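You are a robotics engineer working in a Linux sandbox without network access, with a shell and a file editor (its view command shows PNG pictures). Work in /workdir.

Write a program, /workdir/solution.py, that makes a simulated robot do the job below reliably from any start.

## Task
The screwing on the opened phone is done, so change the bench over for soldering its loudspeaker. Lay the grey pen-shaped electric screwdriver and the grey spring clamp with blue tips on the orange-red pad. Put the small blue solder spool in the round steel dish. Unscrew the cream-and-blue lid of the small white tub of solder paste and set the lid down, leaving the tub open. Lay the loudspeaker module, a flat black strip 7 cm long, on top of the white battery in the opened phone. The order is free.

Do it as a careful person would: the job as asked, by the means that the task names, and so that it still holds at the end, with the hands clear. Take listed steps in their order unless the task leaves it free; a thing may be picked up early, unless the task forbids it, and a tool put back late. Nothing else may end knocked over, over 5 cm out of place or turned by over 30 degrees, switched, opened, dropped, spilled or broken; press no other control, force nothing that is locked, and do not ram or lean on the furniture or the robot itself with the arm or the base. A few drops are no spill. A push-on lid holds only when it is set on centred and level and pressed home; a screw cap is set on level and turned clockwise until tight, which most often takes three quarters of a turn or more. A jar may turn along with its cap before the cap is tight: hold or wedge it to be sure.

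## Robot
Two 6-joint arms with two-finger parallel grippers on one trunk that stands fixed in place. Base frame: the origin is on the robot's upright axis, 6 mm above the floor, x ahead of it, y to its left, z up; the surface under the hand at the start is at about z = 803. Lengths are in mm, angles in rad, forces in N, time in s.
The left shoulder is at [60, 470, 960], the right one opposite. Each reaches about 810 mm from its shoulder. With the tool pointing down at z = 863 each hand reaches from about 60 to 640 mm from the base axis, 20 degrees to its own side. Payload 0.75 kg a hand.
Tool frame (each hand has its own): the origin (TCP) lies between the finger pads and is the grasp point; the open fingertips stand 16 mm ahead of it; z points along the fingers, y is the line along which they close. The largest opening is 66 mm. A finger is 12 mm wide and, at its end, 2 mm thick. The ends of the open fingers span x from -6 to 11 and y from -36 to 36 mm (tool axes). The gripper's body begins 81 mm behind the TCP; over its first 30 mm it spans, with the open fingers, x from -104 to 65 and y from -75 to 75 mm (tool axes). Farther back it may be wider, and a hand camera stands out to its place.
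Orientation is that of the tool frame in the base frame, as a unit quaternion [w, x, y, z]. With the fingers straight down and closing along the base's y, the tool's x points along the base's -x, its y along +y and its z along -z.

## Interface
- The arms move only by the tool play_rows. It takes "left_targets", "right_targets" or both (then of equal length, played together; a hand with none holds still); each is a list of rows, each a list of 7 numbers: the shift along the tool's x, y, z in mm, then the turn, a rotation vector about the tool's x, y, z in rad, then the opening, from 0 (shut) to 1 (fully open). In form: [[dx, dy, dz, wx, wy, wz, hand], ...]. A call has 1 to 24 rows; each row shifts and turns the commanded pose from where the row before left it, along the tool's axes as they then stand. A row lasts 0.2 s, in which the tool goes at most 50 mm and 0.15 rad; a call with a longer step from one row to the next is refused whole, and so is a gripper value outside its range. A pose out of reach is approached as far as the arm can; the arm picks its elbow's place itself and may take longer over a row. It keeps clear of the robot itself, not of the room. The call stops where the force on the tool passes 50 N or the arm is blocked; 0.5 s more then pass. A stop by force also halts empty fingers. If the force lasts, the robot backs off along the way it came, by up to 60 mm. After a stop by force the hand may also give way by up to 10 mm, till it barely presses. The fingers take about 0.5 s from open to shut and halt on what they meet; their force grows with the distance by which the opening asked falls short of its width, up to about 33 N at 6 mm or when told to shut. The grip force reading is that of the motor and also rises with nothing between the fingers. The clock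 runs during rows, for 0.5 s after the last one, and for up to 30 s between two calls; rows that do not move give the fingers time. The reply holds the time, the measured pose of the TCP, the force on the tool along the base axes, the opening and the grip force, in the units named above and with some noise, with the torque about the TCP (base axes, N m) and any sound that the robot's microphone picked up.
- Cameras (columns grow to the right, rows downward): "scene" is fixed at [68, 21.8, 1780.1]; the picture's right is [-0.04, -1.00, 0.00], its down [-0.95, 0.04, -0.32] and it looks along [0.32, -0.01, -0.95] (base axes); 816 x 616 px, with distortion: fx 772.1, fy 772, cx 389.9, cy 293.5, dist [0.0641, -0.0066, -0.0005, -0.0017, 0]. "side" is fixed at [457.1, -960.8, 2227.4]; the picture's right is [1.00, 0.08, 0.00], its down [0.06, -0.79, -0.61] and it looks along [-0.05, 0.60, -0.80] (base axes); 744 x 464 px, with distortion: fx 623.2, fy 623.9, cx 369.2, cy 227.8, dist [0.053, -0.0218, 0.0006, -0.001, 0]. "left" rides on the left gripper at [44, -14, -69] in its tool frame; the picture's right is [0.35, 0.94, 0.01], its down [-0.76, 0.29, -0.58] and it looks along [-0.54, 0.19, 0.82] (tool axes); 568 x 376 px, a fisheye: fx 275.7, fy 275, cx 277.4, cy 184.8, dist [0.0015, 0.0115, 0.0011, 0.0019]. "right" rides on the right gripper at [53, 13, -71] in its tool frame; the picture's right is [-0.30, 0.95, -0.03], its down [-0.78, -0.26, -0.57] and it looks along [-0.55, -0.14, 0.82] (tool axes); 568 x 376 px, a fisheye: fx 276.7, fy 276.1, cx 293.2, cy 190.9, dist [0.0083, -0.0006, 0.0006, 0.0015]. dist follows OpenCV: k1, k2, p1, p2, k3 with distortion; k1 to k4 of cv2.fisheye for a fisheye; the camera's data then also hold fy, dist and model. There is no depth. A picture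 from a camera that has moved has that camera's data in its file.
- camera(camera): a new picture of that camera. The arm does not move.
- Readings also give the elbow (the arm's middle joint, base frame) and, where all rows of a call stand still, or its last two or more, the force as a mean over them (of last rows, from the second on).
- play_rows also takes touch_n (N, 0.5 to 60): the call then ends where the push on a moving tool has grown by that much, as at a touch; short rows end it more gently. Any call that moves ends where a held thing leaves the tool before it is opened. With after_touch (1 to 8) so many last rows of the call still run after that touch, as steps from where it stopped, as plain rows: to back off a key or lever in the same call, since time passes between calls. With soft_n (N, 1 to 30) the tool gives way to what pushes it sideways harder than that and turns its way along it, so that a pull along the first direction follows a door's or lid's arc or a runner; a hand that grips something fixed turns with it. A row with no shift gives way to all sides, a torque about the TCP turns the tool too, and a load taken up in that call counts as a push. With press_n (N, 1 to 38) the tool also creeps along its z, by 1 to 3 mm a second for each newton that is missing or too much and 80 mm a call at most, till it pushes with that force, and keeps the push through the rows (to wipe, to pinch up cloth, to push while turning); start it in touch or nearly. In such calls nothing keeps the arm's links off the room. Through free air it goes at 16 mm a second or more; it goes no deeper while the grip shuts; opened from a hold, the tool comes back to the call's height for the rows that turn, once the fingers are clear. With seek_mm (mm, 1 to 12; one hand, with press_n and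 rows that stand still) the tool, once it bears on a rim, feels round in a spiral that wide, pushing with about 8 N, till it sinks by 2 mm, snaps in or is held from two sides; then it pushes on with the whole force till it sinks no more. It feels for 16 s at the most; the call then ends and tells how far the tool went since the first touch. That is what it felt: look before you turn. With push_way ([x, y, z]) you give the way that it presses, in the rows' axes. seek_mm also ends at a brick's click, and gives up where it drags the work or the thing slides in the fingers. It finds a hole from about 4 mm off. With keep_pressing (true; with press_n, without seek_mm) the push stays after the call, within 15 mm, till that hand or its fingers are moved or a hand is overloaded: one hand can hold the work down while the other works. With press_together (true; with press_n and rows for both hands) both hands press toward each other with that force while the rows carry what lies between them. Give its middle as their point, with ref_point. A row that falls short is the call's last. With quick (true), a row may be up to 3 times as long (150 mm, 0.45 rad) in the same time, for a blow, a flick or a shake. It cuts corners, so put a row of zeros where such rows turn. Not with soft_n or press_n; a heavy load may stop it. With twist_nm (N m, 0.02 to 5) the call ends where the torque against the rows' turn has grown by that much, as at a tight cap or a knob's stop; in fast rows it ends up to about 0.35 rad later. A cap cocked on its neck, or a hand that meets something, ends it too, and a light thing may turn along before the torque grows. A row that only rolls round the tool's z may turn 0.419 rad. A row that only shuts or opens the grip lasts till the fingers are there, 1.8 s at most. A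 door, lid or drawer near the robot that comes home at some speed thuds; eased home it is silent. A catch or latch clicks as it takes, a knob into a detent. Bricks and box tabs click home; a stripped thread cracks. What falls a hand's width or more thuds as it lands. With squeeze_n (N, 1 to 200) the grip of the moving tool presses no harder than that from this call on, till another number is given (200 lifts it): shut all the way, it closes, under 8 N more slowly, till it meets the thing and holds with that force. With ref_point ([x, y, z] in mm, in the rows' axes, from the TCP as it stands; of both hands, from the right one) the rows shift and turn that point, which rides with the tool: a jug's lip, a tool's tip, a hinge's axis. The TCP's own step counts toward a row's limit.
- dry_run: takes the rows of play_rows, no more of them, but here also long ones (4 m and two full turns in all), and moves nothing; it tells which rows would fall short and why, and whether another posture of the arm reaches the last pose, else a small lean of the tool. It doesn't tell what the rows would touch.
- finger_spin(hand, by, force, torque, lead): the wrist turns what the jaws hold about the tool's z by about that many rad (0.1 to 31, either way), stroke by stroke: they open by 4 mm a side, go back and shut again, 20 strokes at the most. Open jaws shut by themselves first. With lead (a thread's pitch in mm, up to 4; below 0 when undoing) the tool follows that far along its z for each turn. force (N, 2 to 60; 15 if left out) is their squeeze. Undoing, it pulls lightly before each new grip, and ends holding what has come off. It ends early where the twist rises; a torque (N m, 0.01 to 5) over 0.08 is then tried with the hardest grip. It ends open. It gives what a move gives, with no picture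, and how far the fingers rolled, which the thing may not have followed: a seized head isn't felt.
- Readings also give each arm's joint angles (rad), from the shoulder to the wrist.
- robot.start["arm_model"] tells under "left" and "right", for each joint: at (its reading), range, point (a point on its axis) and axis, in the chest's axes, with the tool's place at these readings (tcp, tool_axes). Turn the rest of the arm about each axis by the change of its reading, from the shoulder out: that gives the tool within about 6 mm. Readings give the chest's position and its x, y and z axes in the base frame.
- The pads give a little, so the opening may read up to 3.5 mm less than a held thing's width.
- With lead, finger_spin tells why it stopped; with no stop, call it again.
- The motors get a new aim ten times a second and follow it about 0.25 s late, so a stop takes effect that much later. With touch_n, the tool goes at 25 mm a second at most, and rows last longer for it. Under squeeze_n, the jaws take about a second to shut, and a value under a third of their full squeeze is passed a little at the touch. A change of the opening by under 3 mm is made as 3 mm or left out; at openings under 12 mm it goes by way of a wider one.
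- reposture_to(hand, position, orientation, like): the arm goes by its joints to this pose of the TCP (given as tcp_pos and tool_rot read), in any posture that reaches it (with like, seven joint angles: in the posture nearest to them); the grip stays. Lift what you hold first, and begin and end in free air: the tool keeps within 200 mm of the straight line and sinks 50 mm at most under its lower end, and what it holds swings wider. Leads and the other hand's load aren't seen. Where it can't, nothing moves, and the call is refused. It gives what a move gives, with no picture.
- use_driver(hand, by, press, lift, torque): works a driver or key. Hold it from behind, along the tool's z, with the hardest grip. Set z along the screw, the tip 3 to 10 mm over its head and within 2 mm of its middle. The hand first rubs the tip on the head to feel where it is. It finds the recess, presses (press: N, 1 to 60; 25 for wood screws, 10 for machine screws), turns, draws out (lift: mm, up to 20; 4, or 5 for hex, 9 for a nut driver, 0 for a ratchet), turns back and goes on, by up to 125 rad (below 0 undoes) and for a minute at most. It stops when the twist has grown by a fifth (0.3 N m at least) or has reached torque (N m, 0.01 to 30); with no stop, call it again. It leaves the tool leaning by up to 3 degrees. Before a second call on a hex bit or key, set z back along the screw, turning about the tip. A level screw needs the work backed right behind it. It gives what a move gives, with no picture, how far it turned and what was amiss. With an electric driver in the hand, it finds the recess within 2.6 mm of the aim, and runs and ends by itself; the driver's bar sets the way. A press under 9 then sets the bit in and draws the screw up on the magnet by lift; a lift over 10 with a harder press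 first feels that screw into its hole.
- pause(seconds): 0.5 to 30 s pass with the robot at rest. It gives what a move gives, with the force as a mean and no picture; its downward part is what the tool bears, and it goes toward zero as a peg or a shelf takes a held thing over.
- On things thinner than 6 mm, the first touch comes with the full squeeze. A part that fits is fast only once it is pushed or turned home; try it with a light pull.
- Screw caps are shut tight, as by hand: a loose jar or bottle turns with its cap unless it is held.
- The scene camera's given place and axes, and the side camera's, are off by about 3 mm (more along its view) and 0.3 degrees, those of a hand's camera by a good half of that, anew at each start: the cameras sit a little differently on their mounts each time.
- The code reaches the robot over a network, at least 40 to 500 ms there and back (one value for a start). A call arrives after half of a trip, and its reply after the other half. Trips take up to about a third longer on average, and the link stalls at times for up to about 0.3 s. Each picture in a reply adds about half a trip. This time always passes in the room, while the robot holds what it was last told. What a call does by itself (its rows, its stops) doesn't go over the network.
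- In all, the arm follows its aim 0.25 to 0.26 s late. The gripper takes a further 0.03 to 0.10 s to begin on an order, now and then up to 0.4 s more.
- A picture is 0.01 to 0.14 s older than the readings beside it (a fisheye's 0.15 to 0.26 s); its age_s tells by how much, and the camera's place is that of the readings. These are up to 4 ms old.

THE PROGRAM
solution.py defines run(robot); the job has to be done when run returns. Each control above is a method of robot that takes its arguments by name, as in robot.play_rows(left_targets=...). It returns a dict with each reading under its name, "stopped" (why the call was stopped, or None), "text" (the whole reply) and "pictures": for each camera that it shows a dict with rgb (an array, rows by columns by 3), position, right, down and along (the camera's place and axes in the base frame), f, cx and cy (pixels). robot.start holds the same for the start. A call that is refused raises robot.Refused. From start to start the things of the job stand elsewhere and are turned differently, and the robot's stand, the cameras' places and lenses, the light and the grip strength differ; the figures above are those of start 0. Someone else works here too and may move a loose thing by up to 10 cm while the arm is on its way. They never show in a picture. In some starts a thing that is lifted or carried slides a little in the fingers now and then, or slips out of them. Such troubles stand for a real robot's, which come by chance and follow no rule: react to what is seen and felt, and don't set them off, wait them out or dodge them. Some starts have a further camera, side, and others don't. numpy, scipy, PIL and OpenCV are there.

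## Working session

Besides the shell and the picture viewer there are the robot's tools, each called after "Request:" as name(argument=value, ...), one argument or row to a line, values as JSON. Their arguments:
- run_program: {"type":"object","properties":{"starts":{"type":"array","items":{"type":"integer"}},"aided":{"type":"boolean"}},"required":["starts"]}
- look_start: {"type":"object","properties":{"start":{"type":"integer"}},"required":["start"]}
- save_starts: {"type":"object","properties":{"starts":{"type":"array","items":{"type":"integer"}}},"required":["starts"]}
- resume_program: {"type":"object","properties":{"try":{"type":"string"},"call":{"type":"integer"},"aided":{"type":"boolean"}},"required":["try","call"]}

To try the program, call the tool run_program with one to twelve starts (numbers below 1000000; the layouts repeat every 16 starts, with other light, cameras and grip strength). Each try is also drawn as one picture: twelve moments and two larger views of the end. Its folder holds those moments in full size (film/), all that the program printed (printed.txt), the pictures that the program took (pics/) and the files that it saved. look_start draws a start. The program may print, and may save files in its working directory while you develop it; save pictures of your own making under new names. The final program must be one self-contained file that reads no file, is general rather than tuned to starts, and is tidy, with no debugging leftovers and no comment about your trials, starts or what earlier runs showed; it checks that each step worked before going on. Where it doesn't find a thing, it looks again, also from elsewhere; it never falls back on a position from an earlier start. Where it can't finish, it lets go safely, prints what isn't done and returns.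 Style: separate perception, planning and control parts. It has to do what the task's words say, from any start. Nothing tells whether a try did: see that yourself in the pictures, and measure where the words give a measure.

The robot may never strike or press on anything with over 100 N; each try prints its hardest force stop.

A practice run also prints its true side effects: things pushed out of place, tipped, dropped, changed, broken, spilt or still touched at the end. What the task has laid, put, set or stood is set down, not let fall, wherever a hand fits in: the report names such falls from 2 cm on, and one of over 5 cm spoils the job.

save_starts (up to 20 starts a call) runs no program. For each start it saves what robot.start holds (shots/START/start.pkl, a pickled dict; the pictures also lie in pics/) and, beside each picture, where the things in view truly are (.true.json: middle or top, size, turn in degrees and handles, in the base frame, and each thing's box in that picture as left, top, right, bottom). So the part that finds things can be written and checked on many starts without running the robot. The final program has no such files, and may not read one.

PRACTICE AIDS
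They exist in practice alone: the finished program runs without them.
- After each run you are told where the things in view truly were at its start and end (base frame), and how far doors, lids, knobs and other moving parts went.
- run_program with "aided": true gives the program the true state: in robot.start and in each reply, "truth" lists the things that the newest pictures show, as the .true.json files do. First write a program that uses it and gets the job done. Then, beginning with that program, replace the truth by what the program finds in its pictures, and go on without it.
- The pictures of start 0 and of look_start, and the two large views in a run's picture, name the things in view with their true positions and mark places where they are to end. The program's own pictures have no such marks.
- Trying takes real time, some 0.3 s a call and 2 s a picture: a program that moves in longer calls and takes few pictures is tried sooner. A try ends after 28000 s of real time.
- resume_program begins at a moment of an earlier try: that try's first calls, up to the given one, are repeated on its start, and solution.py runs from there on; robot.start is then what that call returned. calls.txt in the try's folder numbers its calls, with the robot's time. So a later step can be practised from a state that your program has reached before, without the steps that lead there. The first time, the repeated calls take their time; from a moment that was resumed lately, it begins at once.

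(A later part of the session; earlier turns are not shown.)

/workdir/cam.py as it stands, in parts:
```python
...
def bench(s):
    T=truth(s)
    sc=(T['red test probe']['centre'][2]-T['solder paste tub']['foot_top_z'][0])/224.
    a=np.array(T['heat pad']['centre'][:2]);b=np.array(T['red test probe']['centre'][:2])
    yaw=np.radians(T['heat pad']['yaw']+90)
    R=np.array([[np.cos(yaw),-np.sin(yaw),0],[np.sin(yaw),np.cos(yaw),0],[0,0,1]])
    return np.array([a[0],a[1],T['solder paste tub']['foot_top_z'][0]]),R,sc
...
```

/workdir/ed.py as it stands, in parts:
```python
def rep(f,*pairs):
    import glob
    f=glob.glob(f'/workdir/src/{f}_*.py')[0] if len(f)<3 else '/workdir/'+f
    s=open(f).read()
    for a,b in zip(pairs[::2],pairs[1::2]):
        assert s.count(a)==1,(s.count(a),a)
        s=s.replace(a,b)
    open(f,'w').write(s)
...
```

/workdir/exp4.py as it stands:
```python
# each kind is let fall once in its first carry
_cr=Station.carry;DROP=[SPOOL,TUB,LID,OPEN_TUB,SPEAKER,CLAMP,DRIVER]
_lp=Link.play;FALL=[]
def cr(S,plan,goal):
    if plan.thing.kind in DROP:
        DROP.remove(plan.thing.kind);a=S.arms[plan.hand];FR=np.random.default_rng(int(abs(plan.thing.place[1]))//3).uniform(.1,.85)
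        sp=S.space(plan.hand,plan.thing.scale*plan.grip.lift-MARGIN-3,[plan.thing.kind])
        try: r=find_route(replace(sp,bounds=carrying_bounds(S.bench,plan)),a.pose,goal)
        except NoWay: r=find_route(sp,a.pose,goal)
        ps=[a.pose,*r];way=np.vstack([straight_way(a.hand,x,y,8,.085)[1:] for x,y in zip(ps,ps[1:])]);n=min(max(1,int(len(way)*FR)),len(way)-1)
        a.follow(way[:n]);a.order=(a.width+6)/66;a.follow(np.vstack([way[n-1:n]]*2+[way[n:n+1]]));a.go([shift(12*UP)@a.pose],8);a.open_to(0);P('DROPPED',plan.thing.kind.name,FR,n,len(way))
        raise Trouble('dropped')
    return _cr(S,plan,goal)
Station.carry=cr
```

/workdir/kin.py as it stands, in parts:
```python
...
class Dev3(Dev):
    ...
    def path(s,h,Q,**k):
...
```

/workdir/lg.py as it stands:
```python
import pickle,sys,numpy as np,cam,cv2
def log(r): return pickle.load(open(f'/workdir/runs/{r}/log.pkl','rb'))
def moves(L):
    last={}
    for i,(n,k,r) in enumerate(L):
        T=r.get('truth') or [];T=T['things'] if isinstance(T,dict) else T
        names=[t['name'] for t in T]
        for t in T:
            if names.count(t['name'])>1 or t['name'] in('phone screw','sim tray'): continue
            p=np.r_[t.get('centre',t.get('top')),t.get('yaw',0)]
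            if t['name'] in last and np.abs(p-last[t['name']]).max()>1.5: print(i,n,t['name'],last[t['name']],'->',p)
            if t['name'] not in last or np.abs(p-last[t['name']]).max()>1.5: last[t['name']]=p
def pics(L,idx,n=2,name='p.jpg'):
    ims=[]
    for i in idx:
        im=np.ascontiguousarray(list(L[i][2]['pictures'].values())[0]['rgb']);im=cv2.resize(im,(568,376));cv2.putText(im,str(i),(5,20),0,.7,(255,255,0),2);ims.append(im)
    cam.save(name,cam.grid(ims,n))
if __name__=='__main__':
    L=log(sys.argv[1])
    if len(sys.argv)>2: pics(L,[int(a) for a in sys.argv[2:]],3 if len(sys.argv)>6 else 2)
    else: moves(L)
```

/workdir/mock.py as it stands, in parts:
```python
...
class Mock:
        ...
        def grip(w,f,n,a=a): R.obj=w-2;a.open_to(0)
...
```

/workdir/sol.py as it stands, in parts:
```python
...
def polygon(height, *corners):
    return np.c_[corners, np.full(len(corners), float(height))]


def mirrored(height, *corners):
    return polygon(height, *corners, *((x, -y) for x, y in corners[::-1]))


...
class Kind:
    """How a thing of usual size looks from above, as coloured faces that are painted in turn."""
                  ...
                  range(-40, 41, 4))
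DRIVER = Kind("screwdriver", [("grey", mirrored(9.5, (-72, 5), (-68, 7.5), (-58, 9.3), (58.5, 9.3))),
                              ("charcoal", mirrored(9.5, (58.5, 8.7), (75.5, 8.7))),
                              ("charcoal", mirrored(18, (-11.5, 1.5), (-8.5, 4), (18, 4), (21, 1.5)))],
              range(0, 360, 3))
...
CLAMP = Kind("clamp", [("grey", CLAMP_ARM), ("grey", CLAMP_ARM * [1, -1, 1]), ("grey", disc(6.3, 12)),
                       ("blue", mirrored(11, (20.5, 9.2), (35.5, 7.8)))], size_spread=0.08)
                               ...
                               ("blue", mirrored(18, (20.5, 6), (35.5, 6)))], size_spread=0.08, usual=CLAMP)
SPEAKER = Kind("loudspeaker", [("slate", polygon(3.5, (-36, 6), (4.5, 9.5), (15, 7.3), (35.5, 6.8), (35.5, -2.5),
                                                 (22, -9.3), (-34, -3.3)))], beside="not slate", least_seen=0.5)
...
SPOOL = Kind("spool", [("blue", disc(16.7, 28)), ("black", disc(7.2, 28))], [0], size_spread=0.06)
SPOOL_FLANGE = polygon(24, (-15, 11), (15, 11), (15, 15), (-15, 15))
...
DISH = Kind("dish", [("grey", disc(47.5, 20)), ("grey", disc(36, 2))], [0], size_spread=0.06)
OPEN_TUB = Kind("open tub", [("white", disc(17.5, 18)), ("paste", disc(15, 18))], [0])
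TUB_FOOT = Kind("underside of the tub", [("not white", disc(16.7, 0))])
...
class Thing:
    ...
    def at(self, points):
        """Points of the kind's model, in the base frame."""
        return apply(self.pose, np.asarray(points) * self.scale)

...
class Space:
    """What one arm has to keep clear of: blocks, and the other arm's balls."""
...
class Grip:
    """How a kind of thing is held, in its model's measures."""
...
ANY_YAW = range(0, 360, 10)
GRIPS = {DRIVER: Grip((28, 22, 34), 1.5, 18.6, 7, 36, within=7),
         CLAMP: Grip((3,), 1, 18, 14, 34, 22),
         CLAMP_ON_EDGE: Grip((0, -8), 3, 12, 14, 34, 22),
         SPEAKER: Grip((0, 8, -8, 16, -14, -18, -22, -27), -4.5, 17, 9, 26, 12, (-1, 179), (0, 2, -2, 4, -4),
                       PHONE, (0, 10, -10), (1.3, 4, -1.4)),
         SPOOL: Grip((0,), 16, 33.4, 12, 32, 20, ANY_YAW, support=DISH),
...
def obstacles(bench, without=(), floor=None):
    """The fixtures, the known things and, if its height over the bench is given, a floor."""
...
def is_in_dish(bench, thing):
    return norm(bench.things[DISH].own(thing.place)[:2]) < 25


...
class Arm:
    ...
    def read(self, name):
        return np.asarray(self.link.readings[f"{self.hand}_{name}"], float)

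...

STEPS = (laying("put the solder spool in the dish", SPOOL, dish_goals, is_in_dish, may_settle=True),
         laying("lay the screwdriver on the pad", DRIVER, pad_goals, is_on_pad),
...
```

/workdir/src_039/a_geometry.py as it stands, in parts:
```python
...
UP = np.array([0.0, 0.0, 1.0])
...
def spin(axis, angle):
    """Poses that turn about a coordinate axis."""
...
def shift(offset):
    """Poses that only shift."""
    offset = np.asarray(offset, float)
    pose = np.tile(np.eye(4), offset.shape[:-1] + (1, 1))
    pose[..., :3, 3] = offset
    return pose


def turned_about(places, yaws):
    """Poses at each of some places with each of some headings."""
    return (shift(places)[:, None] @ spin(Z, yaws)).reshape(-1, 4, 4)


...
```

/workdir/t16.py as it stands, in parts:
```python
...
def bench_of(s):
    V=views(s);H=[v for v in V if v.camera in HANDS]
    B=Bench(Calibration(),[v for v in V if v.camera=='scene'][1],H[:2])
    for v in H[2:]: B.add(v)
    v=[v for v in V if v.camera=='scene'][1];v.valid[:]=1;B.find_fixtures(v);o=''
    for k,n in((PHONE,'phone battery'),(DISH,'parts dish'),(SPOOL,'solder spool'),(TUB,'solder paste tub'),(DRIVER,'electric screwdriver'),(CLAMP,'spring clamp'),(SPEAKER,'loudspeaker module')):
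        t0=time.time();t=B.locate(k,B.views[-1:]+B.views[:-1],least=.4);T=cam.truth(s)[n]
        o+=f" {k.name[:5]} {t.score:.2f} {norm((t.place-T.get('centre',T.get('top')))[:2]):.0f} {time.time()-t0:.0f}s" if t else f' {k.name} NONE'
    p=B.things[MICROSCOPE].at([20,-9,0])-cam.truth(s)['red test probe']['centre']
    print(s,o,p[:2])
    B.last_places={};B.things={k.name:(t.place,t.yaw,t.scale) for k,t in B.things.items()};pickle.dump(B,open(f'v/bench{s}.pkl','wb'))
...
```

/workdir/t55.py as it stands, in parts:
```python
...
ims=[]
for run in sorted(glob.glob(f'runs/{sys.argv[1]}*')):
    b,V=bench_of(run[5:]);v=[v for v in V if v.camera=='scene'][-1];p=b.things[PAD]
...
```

View /workdir/runs/043_start32/film.png

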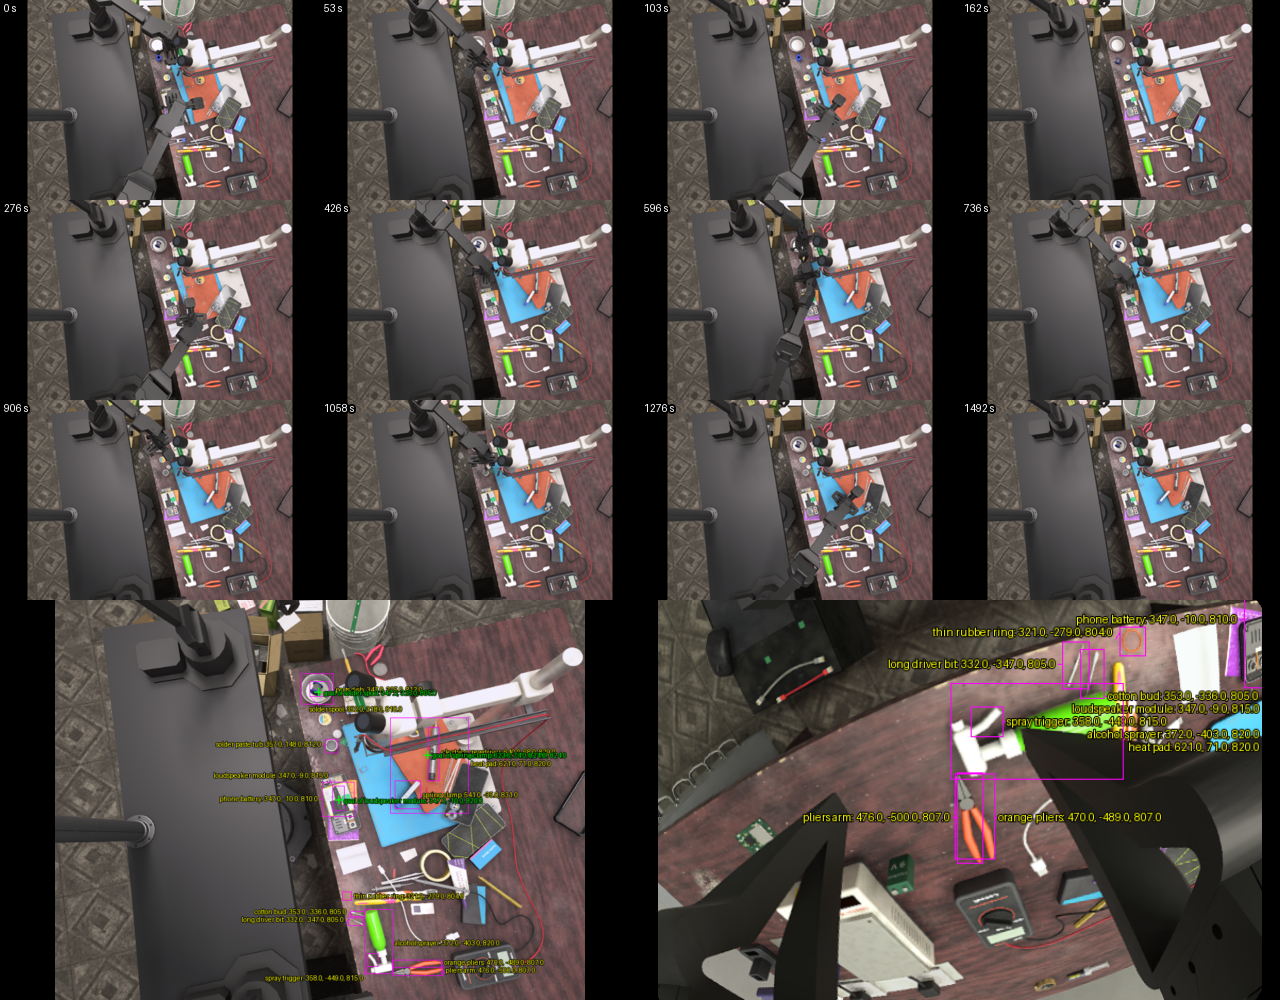

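```bash
cd /workdir && sed -n 172,208p runs/043_start32/trace.txt | cut -c1-150; python3 lg.py 043_start32 135 138 159 2>&1 | tail -3; python3 - <<'E'
import sys;sys.path.insert(0,'/workdir')
from lg import *
L=log('043_start32')
print([i for i in range(125,165) if L[i][0]=='camera'])
for i in range(126,160):
    T=L[i][2].get('truth') or [];T=T['things'] if isinstance(T,dict) else T
    print(i,[(t['name'][:6],t['centre'],t.get('yaw'),t.get('tilt')) for t in T if t['name'] in('spring clamp','heat pad')])
E
```

```text
130 TROUBLE dropped
133   go r [-0.7 -1.4 -2.1]
133  move r 1 [ 468.2 -122.9  849.4] miss [-0.7 -1.4 -2.1] 0.3 F [17.6 12.7 -4.3] w 65.7
135  add right h 803.6 [-0.2  0.3  0.3  0.5 -0.7 -0.5] 2.1s
135  locate clamp ['r'] (array([ 460.1, -118.6,  814.2]), 255, 1.165, 0.67) 0.8s
136   go r [-1.2 -0.4 -1.1]
136  move r 1 [ 454.4 -135.8  850.6] miss [-1.2 -0.4 -1.1] 0.3 F [15.5 11.8 -5.4] w 65.7
138  add right h 803.7 [-0.2  0.1  0.2  0.2  0.3 -0.3] 2.0s
138  locate clamp ['r'] (array([ 460.3, -117.9,  814.6]), 255, 1.157, 0.66) 1.0s
138 approach clamp right cost 27 [3.5 0.  3. ] yaw 0 pitch 22 goal [571.5 -46.4 819.6]
140   go r [-0.7 -0.1 -1.7]
140  move r 1 [ 455.7 -132.5  844.3] miss [-0.7 -0.1 -1.7] 0.3 F [-12.6 -10.5   2.7] w 34.7
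141   go r [ 3.3 -1.3  8.2]
142   go r [3.5 0.3 4.7]
143   go r [4.2 1.  8.1]
144   go r [3.8 1.1 8.3]
145   go r [3.2 1.  8.1]
145  move r 1 [ 462.6 -120.2  825.7] miss [3.2 1.  8.1] 2.4 F [18.4 10.7  2.6] w 35.0
146  grip (np.float64(20.817556935916965), 22, 'clamp') 17.7 18.8 [ 461.3 -120.   826.4]
147   go r [ -6.7  -1.2 -10.6]
148   go r [-2.2 -1.5 -3.3]
149   go r [-0.5 -1.  -1. ]
149  move r 1 [ 457.8 -132.1  853.8] miss [-0.5 -1.  -1. ] 0.6 F [-15.4 -10.   -0.8] w 13.0
149 take 
150   go r [ 1.4 -4.2 -4.6]
151   go r [ 1.6 -2.1 -3.2]
152   go r [ 0.7 -0.8 -3.2]
153   go r [-0.2 -0.2 -3.3]
154   go r [ 0.4  1.1 -3.3]
154  move r 2 [571.9 -47.6 851.6] miss [ 0.4  1.1 -3.3] 0.8 F [20.7 15.3 -4.8] w 13.0
155   go r [-4.1 -1.  -0.8]
157   go r [-0.5  1.4 -0.3]
157  move r 1 [561.5 -52.2 851.4] miss [-0.5  1.4 -0.3] 0.3 F [26.6 22.8 -3.5] w 29.1
158 set_down 
160  add right h 803.7 [0. 0. 0. 0. 0. 0.] 1.9s
160  locate clamp ['r'] (array([563.3, -48.5, 820. ]), 229, 1.104, 0.85) 1.8s
160 transfer clamp 
    im=np.ascontiguousarray(list(L[i][2]['pictures'].values())[0]['rgb']);im=cv2.resize(im,(568,376));cv2.putText(im,str(i),(5,20),0,.7,(255,255,0),2);ims.append(im)
                            ~~~~~~~~~~~~~~~~~~~~~~~~~~~~~~~~~~^^^
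IndexError: list index out of range
[135, 138, 160, 162]
126 [('heat p', [545.0, -15.0, 819.0], -87.0, 0), ('spring', [437.0, -145.0, 849.0], -8.0, 6)]
127 [('heat p', [545.0, -15.0, 819.0], -87.0, 0), ('spring', [473.0, -122.0, 846.0], -106.0, 2)]
128 [('heat p', [545.0, -15.0, 819.0], -87.0, 0), ('spring', [465.0, -123.0, 832.0], -104.0, 31)]
129 [('heat p', [545.0, -15.0, 819.0], -87.0, 0), ('spring', [465.0, -123.0, 832.0], -104.0, 31)]
130 [('heat p', [545.0, -15.0, 819.0], -87.0, 0), ('spring', [465.0, -123.0, 832.0], -104.0, 31)]
131 [('heat p', [545.0, -15.0, 819.0], -87.0, 0), ('spring', [465.0, -123.0, 832.0], -104.0, 31)]
132 [('heat p', [545.0, -15.0, 819.0], -87.0, 0), ('spring', [465.0, -123.0, 832.0], -104.0, 31)]
133 [('heat p', [545.0, -15.0, 819.0], -87.0, 0), ('spring', [465.0, -123.0, 832.0], -104.0, 31)]
134 [('heat p', [545.0, -15.0, 819.0], -87.0, 0), ('spring', [465.0, -123.0, 832.0], -104.0, 31)]
135 [('heat p', [545.0, -15.0, 819.0], -87.0, 0), ('spring', [465.0, -123.0, 832.0], -104.0, 31)]
136 [('heat p', [545.0, -15.0, 819.0], -87.0, 0), ('spring', [465.0, -123.0, 832.0], -104.0, 31)]
137 [('heat p', [545.0, -15.0, 819.0], -87.0, 0), ('spring', [465.0, -123.0, 832.0], -104.0, 31)]
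138 [('heat p', [545.0, -15.0, 819.0], -87.0, 0), ('spring', [465.0, -123.0, 832.0], -104.0, 31)]
139 [('heat p', [545.0, -15.0, 819.0], -87.0, 0), ('spring', [465.0, -123.0, 832.0], -104.0, 31)]
140 [('heat p', [545.0, -15.0, 819.0], -87.0, 0), ('spring', [465.0, -123.0, 832.0], -104.0, 31)]
141 [('heat p', [548.0, -12.0, 819.0], -87.0, 0), ('spring', [468.0, -119.0, 832.0], -103.0, 30)]
142 [('heat p', [549.0, -10.0, 826.0], -87.0, 5), ('spring', [469.0, -117.0, 828.0], -102.0, 28)]
143 [('heat p', [550.0, -9.0, 819.0], -87.0, 0), ('spring', [465.0, -115.0, 829.0], -100.0, 38)]
144 [('heat p', [550.0, -9.0, 819.0], -88.0, 0), ('spring', [465.0, -115.0, 829.0], -100.0, 38)]
145 [('heat p', [550.0, -9.0, 819.0], -88.0, 0), ('spring', [465.0, -115.0, 829.0], -100.0, 38)]
146 [('heat p', [547.0, -9.0, 819.0], -88.0, 0), ('spring', [461.0, -115.0, 832.0], -94.0, 71)]
147 [('heat p', [548.0, -9.0, 828.0], -88.0, 5), ('spring', [453.0, -126.0, 848.0], -103.0, 88)]
148 [('heat p', [549.0, -9.0, 832.0], -88.0, 8), ('spring', [458.0, -126.0, 855.0], -103.0, 88)]
149 [('heat p', [550.0, -9.0, 833.0], -88.0, 9), ('spring', [459.0, -126.0, 857.0], -103.0, 88)]
150 [('heat p', [631.0, 55.0, 834.0], -68.0, 11), ('spring', [578.0, -48.0, 854.0], -130.0, 89)]
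151 [('heat p', [631.0, 55.0, 835.0], -68.0, 11), ('spring', [579.0, -46.0, 855.0], -130.0, 89)]
152 [('heat p', [631.0, 55.0, 835.0], -68.0, 11), ('spring', [578.0, -45.0, 855.0], -130.0, 89)]
153 [('heat p', [631.0, 55.0, 835.0], -68.0, 11), ('spring', [578.0, -44.0, 855.0], -130.0, 89)]
154 [('heat p', [631.0, 56.0, 835.0], -68.0, 11), ('spring', [578.0, -43.0, 855.0], -130.0, 89)]
155 [('heat p', [628.0, 53.0, 824.0], -67.0, 4), ('spring', [573.0, -45.0, 832.0], -130.0, 89)]
156 [('heat p', [628.0, 53.0, 820.0], -67.0, 1), ('spring', [572.0, -44.0, 831.0], -131.0, 90)]
157 [('heat p', [628.0, 53.0, 820.0], -67.0, 1), ('spring', [572.0, -44.0, 831.0], -131.0, 90)]
158 [('heat p', [628.0, 53.0, 820.0], -67.0, 1), ('spring', [572.0, -44.0, 831.0], -131.0, 90)]
159 [('heat p', [628.0, 53.0, 820.0], -67.0, 1), ('spring', [572.0, -44.0, 831.0], -131.0, 90)]
```

```bash
cd /workdir && cat > t64.py <<'E'
import sys,re,glob
from lg import *
N={'spool':'solder spool','screwdriver':'electric screwdriver','clamp':'spring clamp','tub':'solder paste tub','open tub':'solder paste tub','lid':'tub lid','loudspeaker':'loudspeaker module'}
for d in sorted(glob.glob(f'runs/{sys.argv[1]}*')):
    L=log(d[5:]);print(d)
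    for m in re.finditer(r'(\d+) DROPPED (\D+) [\d.]+ (\d+) (\d+)',open(d+'/trace.txt').read()):
        n=int(m[1]);o=''
        for i in (n-4,n-3,n-2,n-1,n,n+4):
            T=L[i][2].get('truth') or [];T=T['things'] if isinstance(T,dict) else T
            s=''.join(f" {[int(x) for x in t['centre']]}/{t.get('tilt')}".replace(', ',',') for t in T if t['name']==N[m[2]])
            if not o.endswith(s): o+=s
        print(' ',n,m[2],m[3]+'/'+m[4],o)
E
python3 t64.py 043
```

```text
runs/043_start30
  55 spool 12/20  [323,170,778]/0 [315,254,777]/1 [310,247,748]/0
  94 screwdriver 12/17  [361,-64,773]/4 [448,-13,771]/5 [449,-13,762]/2
  130 clamp 16/43  [295,-181,770]/0 [354,-147,774]/7 [345,-138,741]/1
  167 tub 10/13  [331,225,760]/0 [315,174,769]/34 [319,180,743]/0
  222 lid 4/34  [310,173,793]/38 [316,182,784]/36
  242 open tub 4/13 
  319 loudspeaker 13/21  [323,71,750]/5 [323,70,746]/1
runs/043_start32
  53 spool 4/11  [338,233,848]/0 [341,263,845]/0 [333,220,814]/89
  95 screwdriver 4/16  [413,-103,845]/5 [443,-82,842]/5 [435,-82,821]/45
  130 clamp 37/57  [437,-145,849]/6 [473,-122,846]/2 [465,-123,832]/31
  176 tub 22/48  [360,123,828]/0 [358,206,835]/15 [350,194,812]/0
  231 lid 6/10  [353,210,861]/32 [353,235,848]/14 [354,234,804]/0
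  249 open tub 6/45  [351,197,840]/31 [350,196,835]/28 [349,187,812]/0
  283 loudspeaker 2/19  [371,87,822]/0 [371,78,820]/0 [370,78,805]/0
runs/043_start35
  53 spool 8/18  [320,207,859]/0 [312,266,858]/0 [306,251,828]/0
  90 screwdriver 1/19  [366,-120,860]/3 [372,-117,857]/3 [367,-118,824]/40
  125 clamp 4/35  [304,-258,853]/0 [331,-239,852]/3 [317,-234,821]/1
  162 tub 16/31  [315,131,840]/0 [295,159,848]/13 [292,146,823]/0
  217 lid 30/57  [297,179,870]/27 [293,217,863]/15 [293,216,816]/0
  235 open tub 18/27  [303,153,856]/31 [301,162,843]/14 [302,154,823]/0
  267 loudspeaker 4/21  [340,71,840]/14 [344,66,837]/14 [341,65,821]/8
runs/043_start41
  52 spool 10/23  [343,110,768]/0 [340,187,771]/1 [306,217,739]/89
  89 screwdriver 7/17  [433,-98,769]/2 [480,-59,769]/2 [480,-58,754]/2
  128 clamp 12/49  [390,-223,761]/0 [418,-199,762]/9 [409,-203,734]/0
  165 tub 3/11  [363,181,752]/0 [356,172,754]/13 [351,163,736]/0
  218 lid 36/52  [323,198,779]/25 [311,233,767]/13 [311,233,730]/0
  238 open tub 15/22  [342,149,768]/28 [338,169,756]/13 [339,175,736]/0
  275 loudspeaker 7/21  [383,76,741]/15 [372,69,744]/16 [372,65,730]/0
runs/043_start50
  54 spool 5/21  [319,99,782]/0 [312,136,777]/1 [329,135,766]/39
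  74 screwdriver 8/15  [373,-131,778]/4 [431,-94,774]/4 [433,-93,766]/3
  107 clamp 19/36  [309,-262,776]/0 [416,-162,773]/2 [416,-162,766]/2
  139 tub 7/10  [302,136,768]/0 [296,102,774]/26 [289,79,757]/86
  200 loudspeaker 2/15  [340,33,754]/18 [326,35,758]/20 [320,30,747]/90
runs/043_start57
  52 spool 10/23  [344,109,769]/0 [335,185,769]/1 [309,207,739]/89
  92 screwdriver 10/17  [435,-97,768]/4 [499,-43,766]/5 [498,-44,754]/2
  123 clamp 9/35  [390,-222,761]/0 [431,-204,766]/10 [421,-207,734]/0
  162 tub 3/11  [364,182,754]/0 [357,173,756]/13 [353,159,736]/0
  216 lid 32/46  [332,164,778]/31 [322,202,771]/14 [321,201,730]/0
  235 open tub 1/12  [344,126,766]/36 [344,133,763]/34 [339,76,738]/173
  277 loudspeaker 6/19  [383,72,744]/20 [372,72,749]/21 [367,72,730]/0
```

```bash
cd /workdir && grep -n "def hand_pose" -A6 src/a_geometry.py; grep -n "def turned_about" -A5 src/a_geometry.py; grep -n "def spin" -A10 src/a_geometry.py; grep -n "def yaw_of" -A3 src/a_geometry.py; python3 - <<'E'
from ed import rep
rep('d','''SPOOL_FLANGE = polygon(24, (-15, 11), (15, 11), (15, 15), (-15, 15))
SPOOL_ON_SIDE = Kind("spool", [("charcoal", mirrored(24, (-11.5, 11), (11.5, 11))), ("blue", SPOOL_FLANGE),
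                               ("blue", SPOOL_FLANGE * [1, -1, 1])], range(0, 180, 6), size_spread=0.06, usual=SPOOL)
''','''SPOOL_FLANGE = mirrored(24, (11, 15), (15, 15))
SPOOL_ON_SIDE = Kind("spool", [("charcoal", mirrored(24, (-11, 11.5), (11, 11.5))), ("blue", SPOOL_FLANGE),
                               ("blue", SPOOL_FLANGE * [-1, 1, 1])], range(0, 180, 6), size_spread=0.06, usual=SPOOL)
''')
rep('f','SPOOL_ON_SIDE: Grip((0,), 11, 28, 12, 32, 20, pitches=(0, 12, -12), support=DISH),',
'SPOOL_ON_SIDE: Grip((0,), 1.5, 33.4, 8, 40, 20, pitches=(34, -34), support=DISH, within=4),',
'''# A screwdriver that has slipped may have rolled its buttons to the side, so it is taken farther from them.
LATER_GRIPS = {**GRIPS, DRIVER: replace(GRIPS[DRIVER], spots=(40, 44, -28))}
''','''# After a slip the screwdriver's buttons may have rolled to its side, and the clamp may lie across the pad's edge.
LATER_GRIPS = {**GRIPS, DRIVER: replace(GRIPS[DRIVER], spots=(40, 44, -28)),
               CLAMP: replace(GRIPS[CLAMP], height=3, within=7)}
''',
'''    goals = turned_about(bench.things[DISH].at([[0, 0, 2]]), np.radians(ANY_YAW))
    return goals, 2''','''    """Poses in the dish. A spool that lies on its side is tilted so far up that it settles on a flange."""
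    goals = turned_about(bench.things[DISH].at([[0, 0, 2]]), np.radians(ANY_YAW))
    if thing.kind is SPOOL_ON_SIDE:
        tilts = shift(19.5 * thing.scale * UP) @ spin(Y, np.radians([65, -65])) @ shift(-16.7 * thing.scale * UP)
        goals = np.vstack([goals @ tilt for tilt in tilts])
    return goals, 2''',
'''                  obstacles(bench, [thing.kind, grip.support]), other)''','''                  obstacles(bench, [thing.kind, grip.support], floor=-30), other)''',
'''    for body in bodies:
        space = Space(replace(body, opening=thing.scale * grip.width + grip.spare, load=None),
                      obstacles(bench, [thing.kind]))
''','''    blocks = obstacles(bench, [thing.kind, DISH if DISH in bench.things and is_in_dish(bench, thing) else None])
    for body in bodies:
        space = Space(replace(body, opening=thing.scale * grip.width + grip.spare, load=None), blocks)
''',
'''def is_out_of_the_way(''','''def stands_in_dish(bench, thing):
    return thing.kind is thing.kind.usual and is_in_dish(bench, thing)


def is_out_of_the_way(''')
rep('i','dish_goals, is_in_dish, may','dish_goals, stands_in_dish, may')
E
sed -i 's/^_cr=Station.carry;DROP=.*/_cr=Station.carry;DROP=[SPOOL];STEPS=STEPS[:1];ROUNDS=1/' exp4.py
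export OMP_NUM_THREADS=1 OPENBLAS_NUM_THREADS=1; python3 build.py && python3 mock.py 5 9; python3 build.py dev_rec.py dev_trace.py dev_a.py dev_snap.py exp4.py
```

```text
110:def hand_pose(tips, yaw, pitch=0.0):
111-    """The tool pose with the fingertips at a point. The camera looks toward yaw; pitch tips the fingers that way."""
112-    return shift(tips) @ spin(Z, yaw) @ spin(Y, np.pi - pitch) @ shift(-FINGERTIP)
113-
114-
115-def tips_of(pose):
116-    return place_of(pose @ shift(FINGERTIP))
74:def turned_about(places, yaws):
75-    """Poses at each of some places with each of some headings."""
76-    return (shift(places)[:, None] @ spin(Z, yaws)).reshape(-1, 4, 4)
77-
78-
79-def from_step(step):
55:def spin(axis, angle):
56-    """Poses that turn about a coordinate axis."""
57-    angle = np.asarray(angle, float)
58-    pose = np.zeros(angle.shape + (4, 4))
59-    i, j = (axis + 1) % 3, (axis + 2) % 3
60-    pose[..., axis, axis] = pose[..., 3, 3] = 1
61-    pose[..., i, i] = pose[..., j, j] = np.cos(angle)
62-    pose[..., j, i], pose[..., i, j] = np.sin(angle), -np.sin(angle)
63-    return pose
64-
65-
97:def yaw_of(pose):
98-    return np.arctan2(pose[..., 1, 0], pose[..., 0, 0])
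99-
100-
9: 1s 5s 4s 2s 5s 57 682 32 11 ('left', -13, -1, 4, 102) spoo(53,31,37) scre(115,37,28) clam(54,41,53) tub(48,45,75) lid(35,55,61) open(50,32,15) loud(58,25,23)
5: 1s 6s 8s 2s 12s 57 708 99 11 ('left', -15, -1, 4, 67) spoo(18,37,43) scre(119,37,30) clam(34,36,85) tub(47,45,74) lid(47,57,44) open(49,32,15) loud(17,38,69)
```

Request:
run_program(
  starts=[32,41,50,57],
  aided=true,
)

```text
start 32: the program ran to its end; ended at 231 s after 87 calls; force stops 0; side effects: none; picture: runs/044_start32/film.png
truly, at the start (base frame, mm): electric screwdriver middle [413.0, -95.0, 812.0], turned -80.0 degrees; heat pad middle [545.0, -15.0, 819.0], turned -87.0 degrees; solder spool middle [339.0, 233.0, 816.0], turned -147.0 degrees; parts dish top [338.0, 329.0, 805.0], turned -74.0 degrees; solder paste tub middle [358.0, 116.0, 812.0], turned -82.0 degrees; loudspeaker module middle [373.0, 86.0, 805.0], turned 3.0 degrees; phone battery middle [349.0, -10.0, 810.0], turned -84.0 degrees; spring clamp middle [348.0, -240.0, 810.0], turned -2.0 degrees; red test probe middle [402.0, 81.0, 1027.0], turned 108.0 degrees; microscope head middle [446.0, 92.0, 1156.0], slid to -0.0 (shut -21.0, open 21.0); tub lid middle [358.0, 116.0, 823.0], turned -82.0 degrees; tighten button middle [414.0, -91.0, 822.0], slid to -0.0 (shut 0.0, open 1.0); loosen button middle [416.0, -108.0, 822.0], slid to -0.0 (shut 0.0, open 1.0); hex bolt middle [404.0, 212.0, 809.0], turned -78.0 degrees; plastic washer middle [382.0, 183.0, 804.0], turned -69.0 degrees; opened phone middle [350.0, -23.0, 810.0], turned -84.0 degrees
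truly, at the end (base frame, mm): electric screwdriver middle [413.0, -95.0, 812.0], turned -80.0 degrees; heat pad middle [545.0, -15.0, 819.0], turned -87.0 degrees; solder spool middle [348.0, 331.0, 821.0], turned -96.0 degrees; parts dish top [346.0, 327.0, 805.0], turned -75.0 degrees; solder paste tub middle [358.0, 116.0, 812.0], turned -82.0 degrees; loudspeaker module middle [373.0, 86.0, 805.0], turned 3.0 degrees; phone battery middle [349.0, -10.0, 810.0], turned -84.0 degrees; spring clamp middle [348.0, -240.0, 810.0], turned -2.0 degrees; spray trigger middle [358.0, -449.0, 815.0], turned to -0.0 degrees (shut 0.0, open 22.0); alcohol sprayer middle [372.0, -403.0, 820.0], turned 4.0 degrees; long driver bit middle [332.0, -347.0, 805.0], turned -34.0 degrees; parts dish middle [346.0, 327.0, 813.0], turned -75.0 degrees; cotton bud middle [353.0, -336.0, 805.0], turned -25.0 degrees; pliers arm middle [476.0, -500.0, 807.0], turned to -0.0 degrees (shut 0.0, open 28.0); orange pliers middle [470.0, -489.0, 807.0], turned -2.0 degrees; 9 V battery middle [500.0, -596.0, 828.0], turned -88.0 degrees
truly, parts that move: microscope head slides from -21 (shut) to 21 (open) mm: -0 at the start, -0 to -0 on the way, -0 at the end; tighten button slides from 0 (shut) to 1 (open) mm: -0 at the start, -0 to -0 on the way, -0 at the end; loosen button slides from 0 (shut) to 1 (open) mm: -0 at the start, -0 to -0 on the way, -0 at the end; screwdriver bit turns from 0 (shut) to 360 (open) degrees: -0 at the start, -0 to -0 on the way, -0 at the end; spray trigger turns from 0 (shut) to 22 (open) degrees: -0 at the start, -0 to -0 on the way, -0 at the end; pliers arm turns from 0 (shut) to 28 (open) degrees: -0 at the start, -0 to -0 on the way, -0 at the end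; sprung jaw slides from 0 (shut) to 15 (open) mm: -0 at the start, -0 to -0 on the way, -0 at the end; clamp arm turns from 0 (shut) to 26 (open) degrees: -0 at the start, -0 to -0 on the way, -0 at the end
Trying to put the solder spool in the dish: dropped.
The bench is changed over.

start 41: the program ran to its end; ended at 267 s after 99 calls; force stops 0; side effects: solder spool tipped; picture: runs/044_start41/film.png
truly, at the start (base frame, mm): electric screwdriver middle [430.0, -87.0, 737.0], turned -76.0 degrees; heat pad middle [542.0, -8.0, 742.0], turned -84.0 degrees; solder spool middle [344.0, 109.0, 741.0], turned 122.0 degrees; parts dish top [348.0, 295.0, 730.0], turned -88.0 degrees; solder paste tub middle [363.0, 181.0, 736.0], turned -91.0 degrees; loudspeaker module middle [382.0, 72.0, 730.0], turned 6.0 degrees; phone battery middle [367.0, -15.0, 735.0], turned -80.0 degrees; spring clamp middle [380.0, -226.0, 733.0], turned 4.0 degrees; focus knob middle [519.0, 126.0, 1043.0], turned to -0.0 degrees (shut -150.0, open 150.0); red test probe middle [409.0, 69.0, 928.0], turned 96.0 degrees; microscope head middle [448.0, 82.0, 1043.0], slid to -0.0 (shut -19.0, open 19.0); flat screwdriver middle [441.0, 291.0, 752.0], turned -80.0 degrees; sprung jaw middle [446.0, 246.0, 740.0], slid to -0.0 (shut 0.0, open 14.0); blank card middle [436.0, 274.0, 728.0], turned -84.0 degrees; board holder middle [472.0, 248.0, 737.0], turned 4.0 degrees; parts dish middle [348.0, 295.0, 738.0], turned -88.0 degrees
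truly, at the end (base frame, mm): electric screwdriver middle [430.0, -87.0, 737.0], turned -76.0 degrees; heat pad middle [542.0, -8.0, 742.0], turned -84.0 degrees; solder spool middle [327.0, 276.0, 745.0], turned 19.0 degrees; parts dish top [335.0, 290.0, 730.0], turned -89.0 degrees; solder paste tub middle [364.0, 178.0, 736.0], turned -92.0 degrees; loudspeaker module middle [382.0, 72.0, 730.0], turned 6.0 degrees; phone battery middle [367.0, -15.0, 735.0], turned -80.0 degrees; spring clamp middle [380.0, -226.0, 733.0], turned 4.0 degrees; spray trigger middle [402.0, -405.0, 739.0], turned to -0.0 degrees (shut 0.0, open 22.0); alcohol sprayer middle [411.0, -364.0, 743.0], turned 8.0 degrees; parts dish middle [335.0, 290.0, 738.0], turned -89.0 degrees; long driver bit middle [372.0, -316.0, 730.0], turned -30.0 degrees; cotton bud middle [391.0, -305.0, 730.0], turned -21.0 degrees; 9 V battery middle [525.0, -516.0, 751.0], turned -119.0 degrees; pliers arm middle [510.0, -443.0, 732.0], turned to -0.0 degrees (shut 0.0, open 28.0); orange pliers middle [504.0, -435.0, 731.0], turned 2.0 degrees
truly, parts that move: focus knob turns from -150 (shut) to 150 (open) degrees: -0 at the start, -0 to -0 on the way, -0 at the end; microscope head slides from -19 (shut) to 19 (open) mm: -0 at the start, -0 to -0 on the way, -0 at the end; sprung jaw slides from 0 (shut) to 14 (open) mm: -0 at the start, -0 to -0 on the way, -0 at the end; tighten button slides from 0 (shut) to 1 (open) mm: -0 at the start, -0 to -0 on the way, -0 at the end; loosen button slides from 0 (shut) to 1 (open) mm: -0 at the start, -0 to -0 on the way, -0 at the end; spray trigger turns from 0 (shut) to 22 (open) degrees: -0 at the start, -0 to -0 on the way, -0 at the end; pliers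 arm turns from 0 (shut) to 28 (open) degrees: -0 at the start, -0 to -0 on the way, -0 at the end; clamp arm turns from 0 (shut) to 26 (open) degrees: -0 at the start, -0 to -0 on the way, -0 at the end
Trying to put the solder spool in the dish: dropped.
Trying to put the solder spool in the dish: stopped in row 7 (left hand): the held thing left the tool; the commanded pose is now the measured one.
Trying to put the solder spool in the dish: the dish is not where it was.
The bench is changed over.

start 50: the program ran to its end; ended at 303 s after 89 calls; force stops 0; side effects: solder spool tipped; solder spool was dropped, not set down; picture: runs/044_start50/film.png
truly, at the start (base frame, mm): electric screwdriver middle [372.0, -131.0, 749.0], turned -79.0 degrees; heat pad middle [492.0, -55.0, 755.0], turned -87.0 degrees; solder spool middle [315.0, 94.0, 753.0], turned 77.0 degrees; parts dish top [301.0, 259.0, 742.0], turned -79.0 degrees; solder paste tub middle [301.0, 140.0, 749.0], turned -81.0 degrees; loudspeaker module middle [332.0, 34.0, 742.0], turned 3.0 degrees; phone battery middle [312.0, -53.0, 747.0], turned -83.0 degrees; spring clamp middle [315.0, -264.0, 746.0], turned -1.0 degrees; microscope head middle [400.0, 41.0, 1064.0], slid to -0.0 (shut -19.0, open 19.0); red test probe middle [360.0, 31.0, 946.0], turned 113.0 degrees; focus knob middle [475.0, 83.0, 1064.0], turned to -0.0 degrees (shut -150.0, open 150.0); tighten button middle [372.0, -127.0, 758.0], slid to -0.0 (shut 0.0, open 1.0); loosen button middle [375.0, -143.0, 758.0], slid to -0.0 (shut 0.0, open 1.0); opened phone middle [313.0, -66.0, 747.0], turned -83.0 degrees; screwdriver bit middle [357.0, -53.0, 750.0], turned to 0.0 degrees (shut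 0.0, open 360.0); padded envelope middle [319.0, -84.0, 741.0], turned -98.0 degrees
truly, at the end (base frame, mm): electric screwdriver middle [372.0, -131.0, 749.0], turned -79.0 degrees; heat pad middle [492.0, -55.0, 755.0], turned -87.0 degrees; solder spool middle [-47.0, 171.0, 59.0], turned -152.0 degrees; parts dish top [301.0, 259.0, 742.0], turned -79.0 degrees; solder paste tub middle [301.0, 140.0, 749.0], turned -81.0 degrees; loudspeaker module middle [332.0, 34.0, 742.0], turned 3.0 degrees; phone battery middle [312.0, -53.0, 747.0], turned -83.0 degrees; spring clamp middle [315.0, -264.0, 746.0], turned -1.0 degrees; spray trigger middle [327.0, -455.0, 751.0], turned to -0.0 degrees (shut 0.0, open 22.0); alcohol sprayer middle [339.0, -413.0, 756.0], turned 5.0 degrees; long driver bit middle [301.0, -363.0, 742.0], turned -33.0 degrees; orange pliers middle [430.0, -491.0, 744.0], turned -1.0 degrees; pliers arm middle [436.0, -501.0, 745.0], turned to -0.0 degrees (shut 0.0, open 28.0); cotton bud middle [321.0, -352.0, 742.0], turned -24.0 degrees; white cable middle [425.0, -378.0, 746.0]; 9 V battery middle [470.0, -580.0, 764.0], turned -93.0 degrees
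truly, parts that move: microscope head slides from -19 (shut) to 19 (open) mm: -0 at the start, -0 to -0 on the way, -0 at the end; focus knob turns from -150 (shut) to 150 (open) degrees: -0 at the start, -0 to -0 on the way, -0 at the end; tighten button slides from 0 (shut) to 1 (open) mm: -0 at the start, -0 to -0 on the way, -0 at the end; loosen button slides from 0 (shut) to 1 (open) mm: -0 at the start, -0 to -0 on the way, -0 at the end; screwdriver bit turns from 0 (shut) to 360 (open) degrees: 0 at the start, 0 to 0 on the way, 0 at the end; spray trigger turns from 0 (shut) to 22 (open) degrees: -0 at the start, -0 to -0 on the way, -0 at the end; pliers arm turns from 0 (shut) to 28 (open) degrees: -0 at the start, -0 to -0 on the way, -0 at the end; sprung jaw slides from 0 (shut) to 14 (open) mm: -0 at the start, -0 to -0 on the way, -0 at the end
Trying to put the solder spool in the dish: dropped.
Trying to put the solder spool in the dish: the spool was not found.
Not done: put the solder spool in the dish.

start 57: the program ran to its end; ended at 368 s after 108 calls; force stops 0; side effects: solder spool tipped; picture: runs/044_start57/film.png
truly, at the start (base frame, mm): electric screwdriver middle [430.0, -87.0, 737.0], turned -76.0 degrees; heat pad middle [542.0, -8.0, 742.0], turned -84.0 degrees; solder spool middle [344.0, 109.0, 741.0], turned 122.0 degrees; parts dish top [348.0, 295.0, 730.0], turned -88.0 degrees; solder paste tub middle [363.0, 181.0, 736.0], turned -91.0 degrees; loudspeaker module middle [382.0, 72.0, 730.0], turned 6.0 degrees; phone battery middle [367.0, -15.0, 735.0], turned -80.0 degrees; spring clamp middle [380.0, -226.0, 733.0], turned 4.0 degrees; focus knob middle [519.0, 126.0, 1043.0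], turned to -0.0 degrees (shut -150.0, open 150.0); microscope head middle [448.0, 82.0, 1043.0], slid to -0.0 (shut -19.0, open 19.0); red test probe middle [409.0, 69.0, 928.0], turned 96.0 degrees; flat screwdriver middle [441.0, 291.0, 752.0], turned -80.0 degrees; sprung jaw middle [446.0, 246.0, 740.0], slid to -0.0 (shut 0.0, open 14.0); board holder middle [472.0, 248.0, 737.0], turned 4.0 degrees; blank card middle [436.0, 274.0, 728.0], turned -84.0 degrees; hex bolt middle [428.0, 187.0, 734.0], turned -76.0 degrees
truly, at the end (base frame, mm): electric screwdriver middle [430.0, -87.0, 737.0], turned -76.0 degrees; heat pad middle [542.0, -8.0, 742.0], turned -84.0 degrees; solder spool middle [306.0, 192.0, 739.0], turned 74.0 degrees; parts dish top [348.0, 295.0, 730.0], turned -88.0 degrees; solder paste tub middle [363.0, 181.0, 736.0], turned -91.0 degrees; loudspeaker module middle [382.0, 72.0, 730.0], turned 6.0 degrees; phone battery middle [367.0, -15.0, 735.0], turned -80.0 degrees; spring clamp middle [380.0, -226.0, 733.0], turned 4.0 degrees; spray trigger middle [402.0, -405.0, 739.0], turned to -0.0 degrees (shut 0.0, open 22.0); alcohol sprayer middle [411.0, -364.0, 743.0], turned 8.0 degrees; parts dish middle [348.0, 295.0, 738.0], turned -88.0 degrees; long driver bit middle [372.0, -316.0, 730.0], turned -30.0 degrees; cotton bud middle [391.0, -305.0, 730.0], turned -21.0 degrees; 9 V battery middle [525.0, -516.0, 751.0], turned -119.0 degrees; pliers arm middle [510.0, -443.0, 732.0], turned to -0.0 degrees (shut 0.0, open 28.0); orange pliers middle [504.0, -435.0, 731.0], turned 2.0 degrees
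truly, parts that move: focus knob turns from -150 (shut) to 150 (open) degrees: -0 at the start, -0 to -0 on the way, -0 at the end; microscope head slides from -19 (shut) to 19 (open) mm: -0 at the start, -0 to -0 on the way, -0 at the end; sprung jaw slides from 0 (shut) to 14 (open) mm: -0 at the start, -0 to -0 on the way, -0 at the end; tighten button slides from 0 (shut) to 1 (open) mm: -0 at the start, -0 to -0 on the way, -0 at the end; loosen button slides from 0 (shut) to 1 (open) mm: -0 at the start, -0 to -0 on the way, -0 at the end; spray trigger turns from 0 (shut) to 22 (open) degrees: -0 at the start, -0 to -0 on the way, -0 at the end; pliers arm turns from 0 (shut) to 28 (open) degrees: -0 at the start, -0 to -0 on the way, -0 at the end; clamp arm turns from 0 (shut) to 26 (open) degrees: -0 at the start, -0 to -0 on the way, -0 at the end
Trying to put the solder spool in the dish: dropped.
Trying to put the solder spool in the dish: the spool is not where it seemed to be.
Trying to put the solder spool in the dish: the spool is not where it seemed to be.
Not done: put the solder spool in the dish.
```

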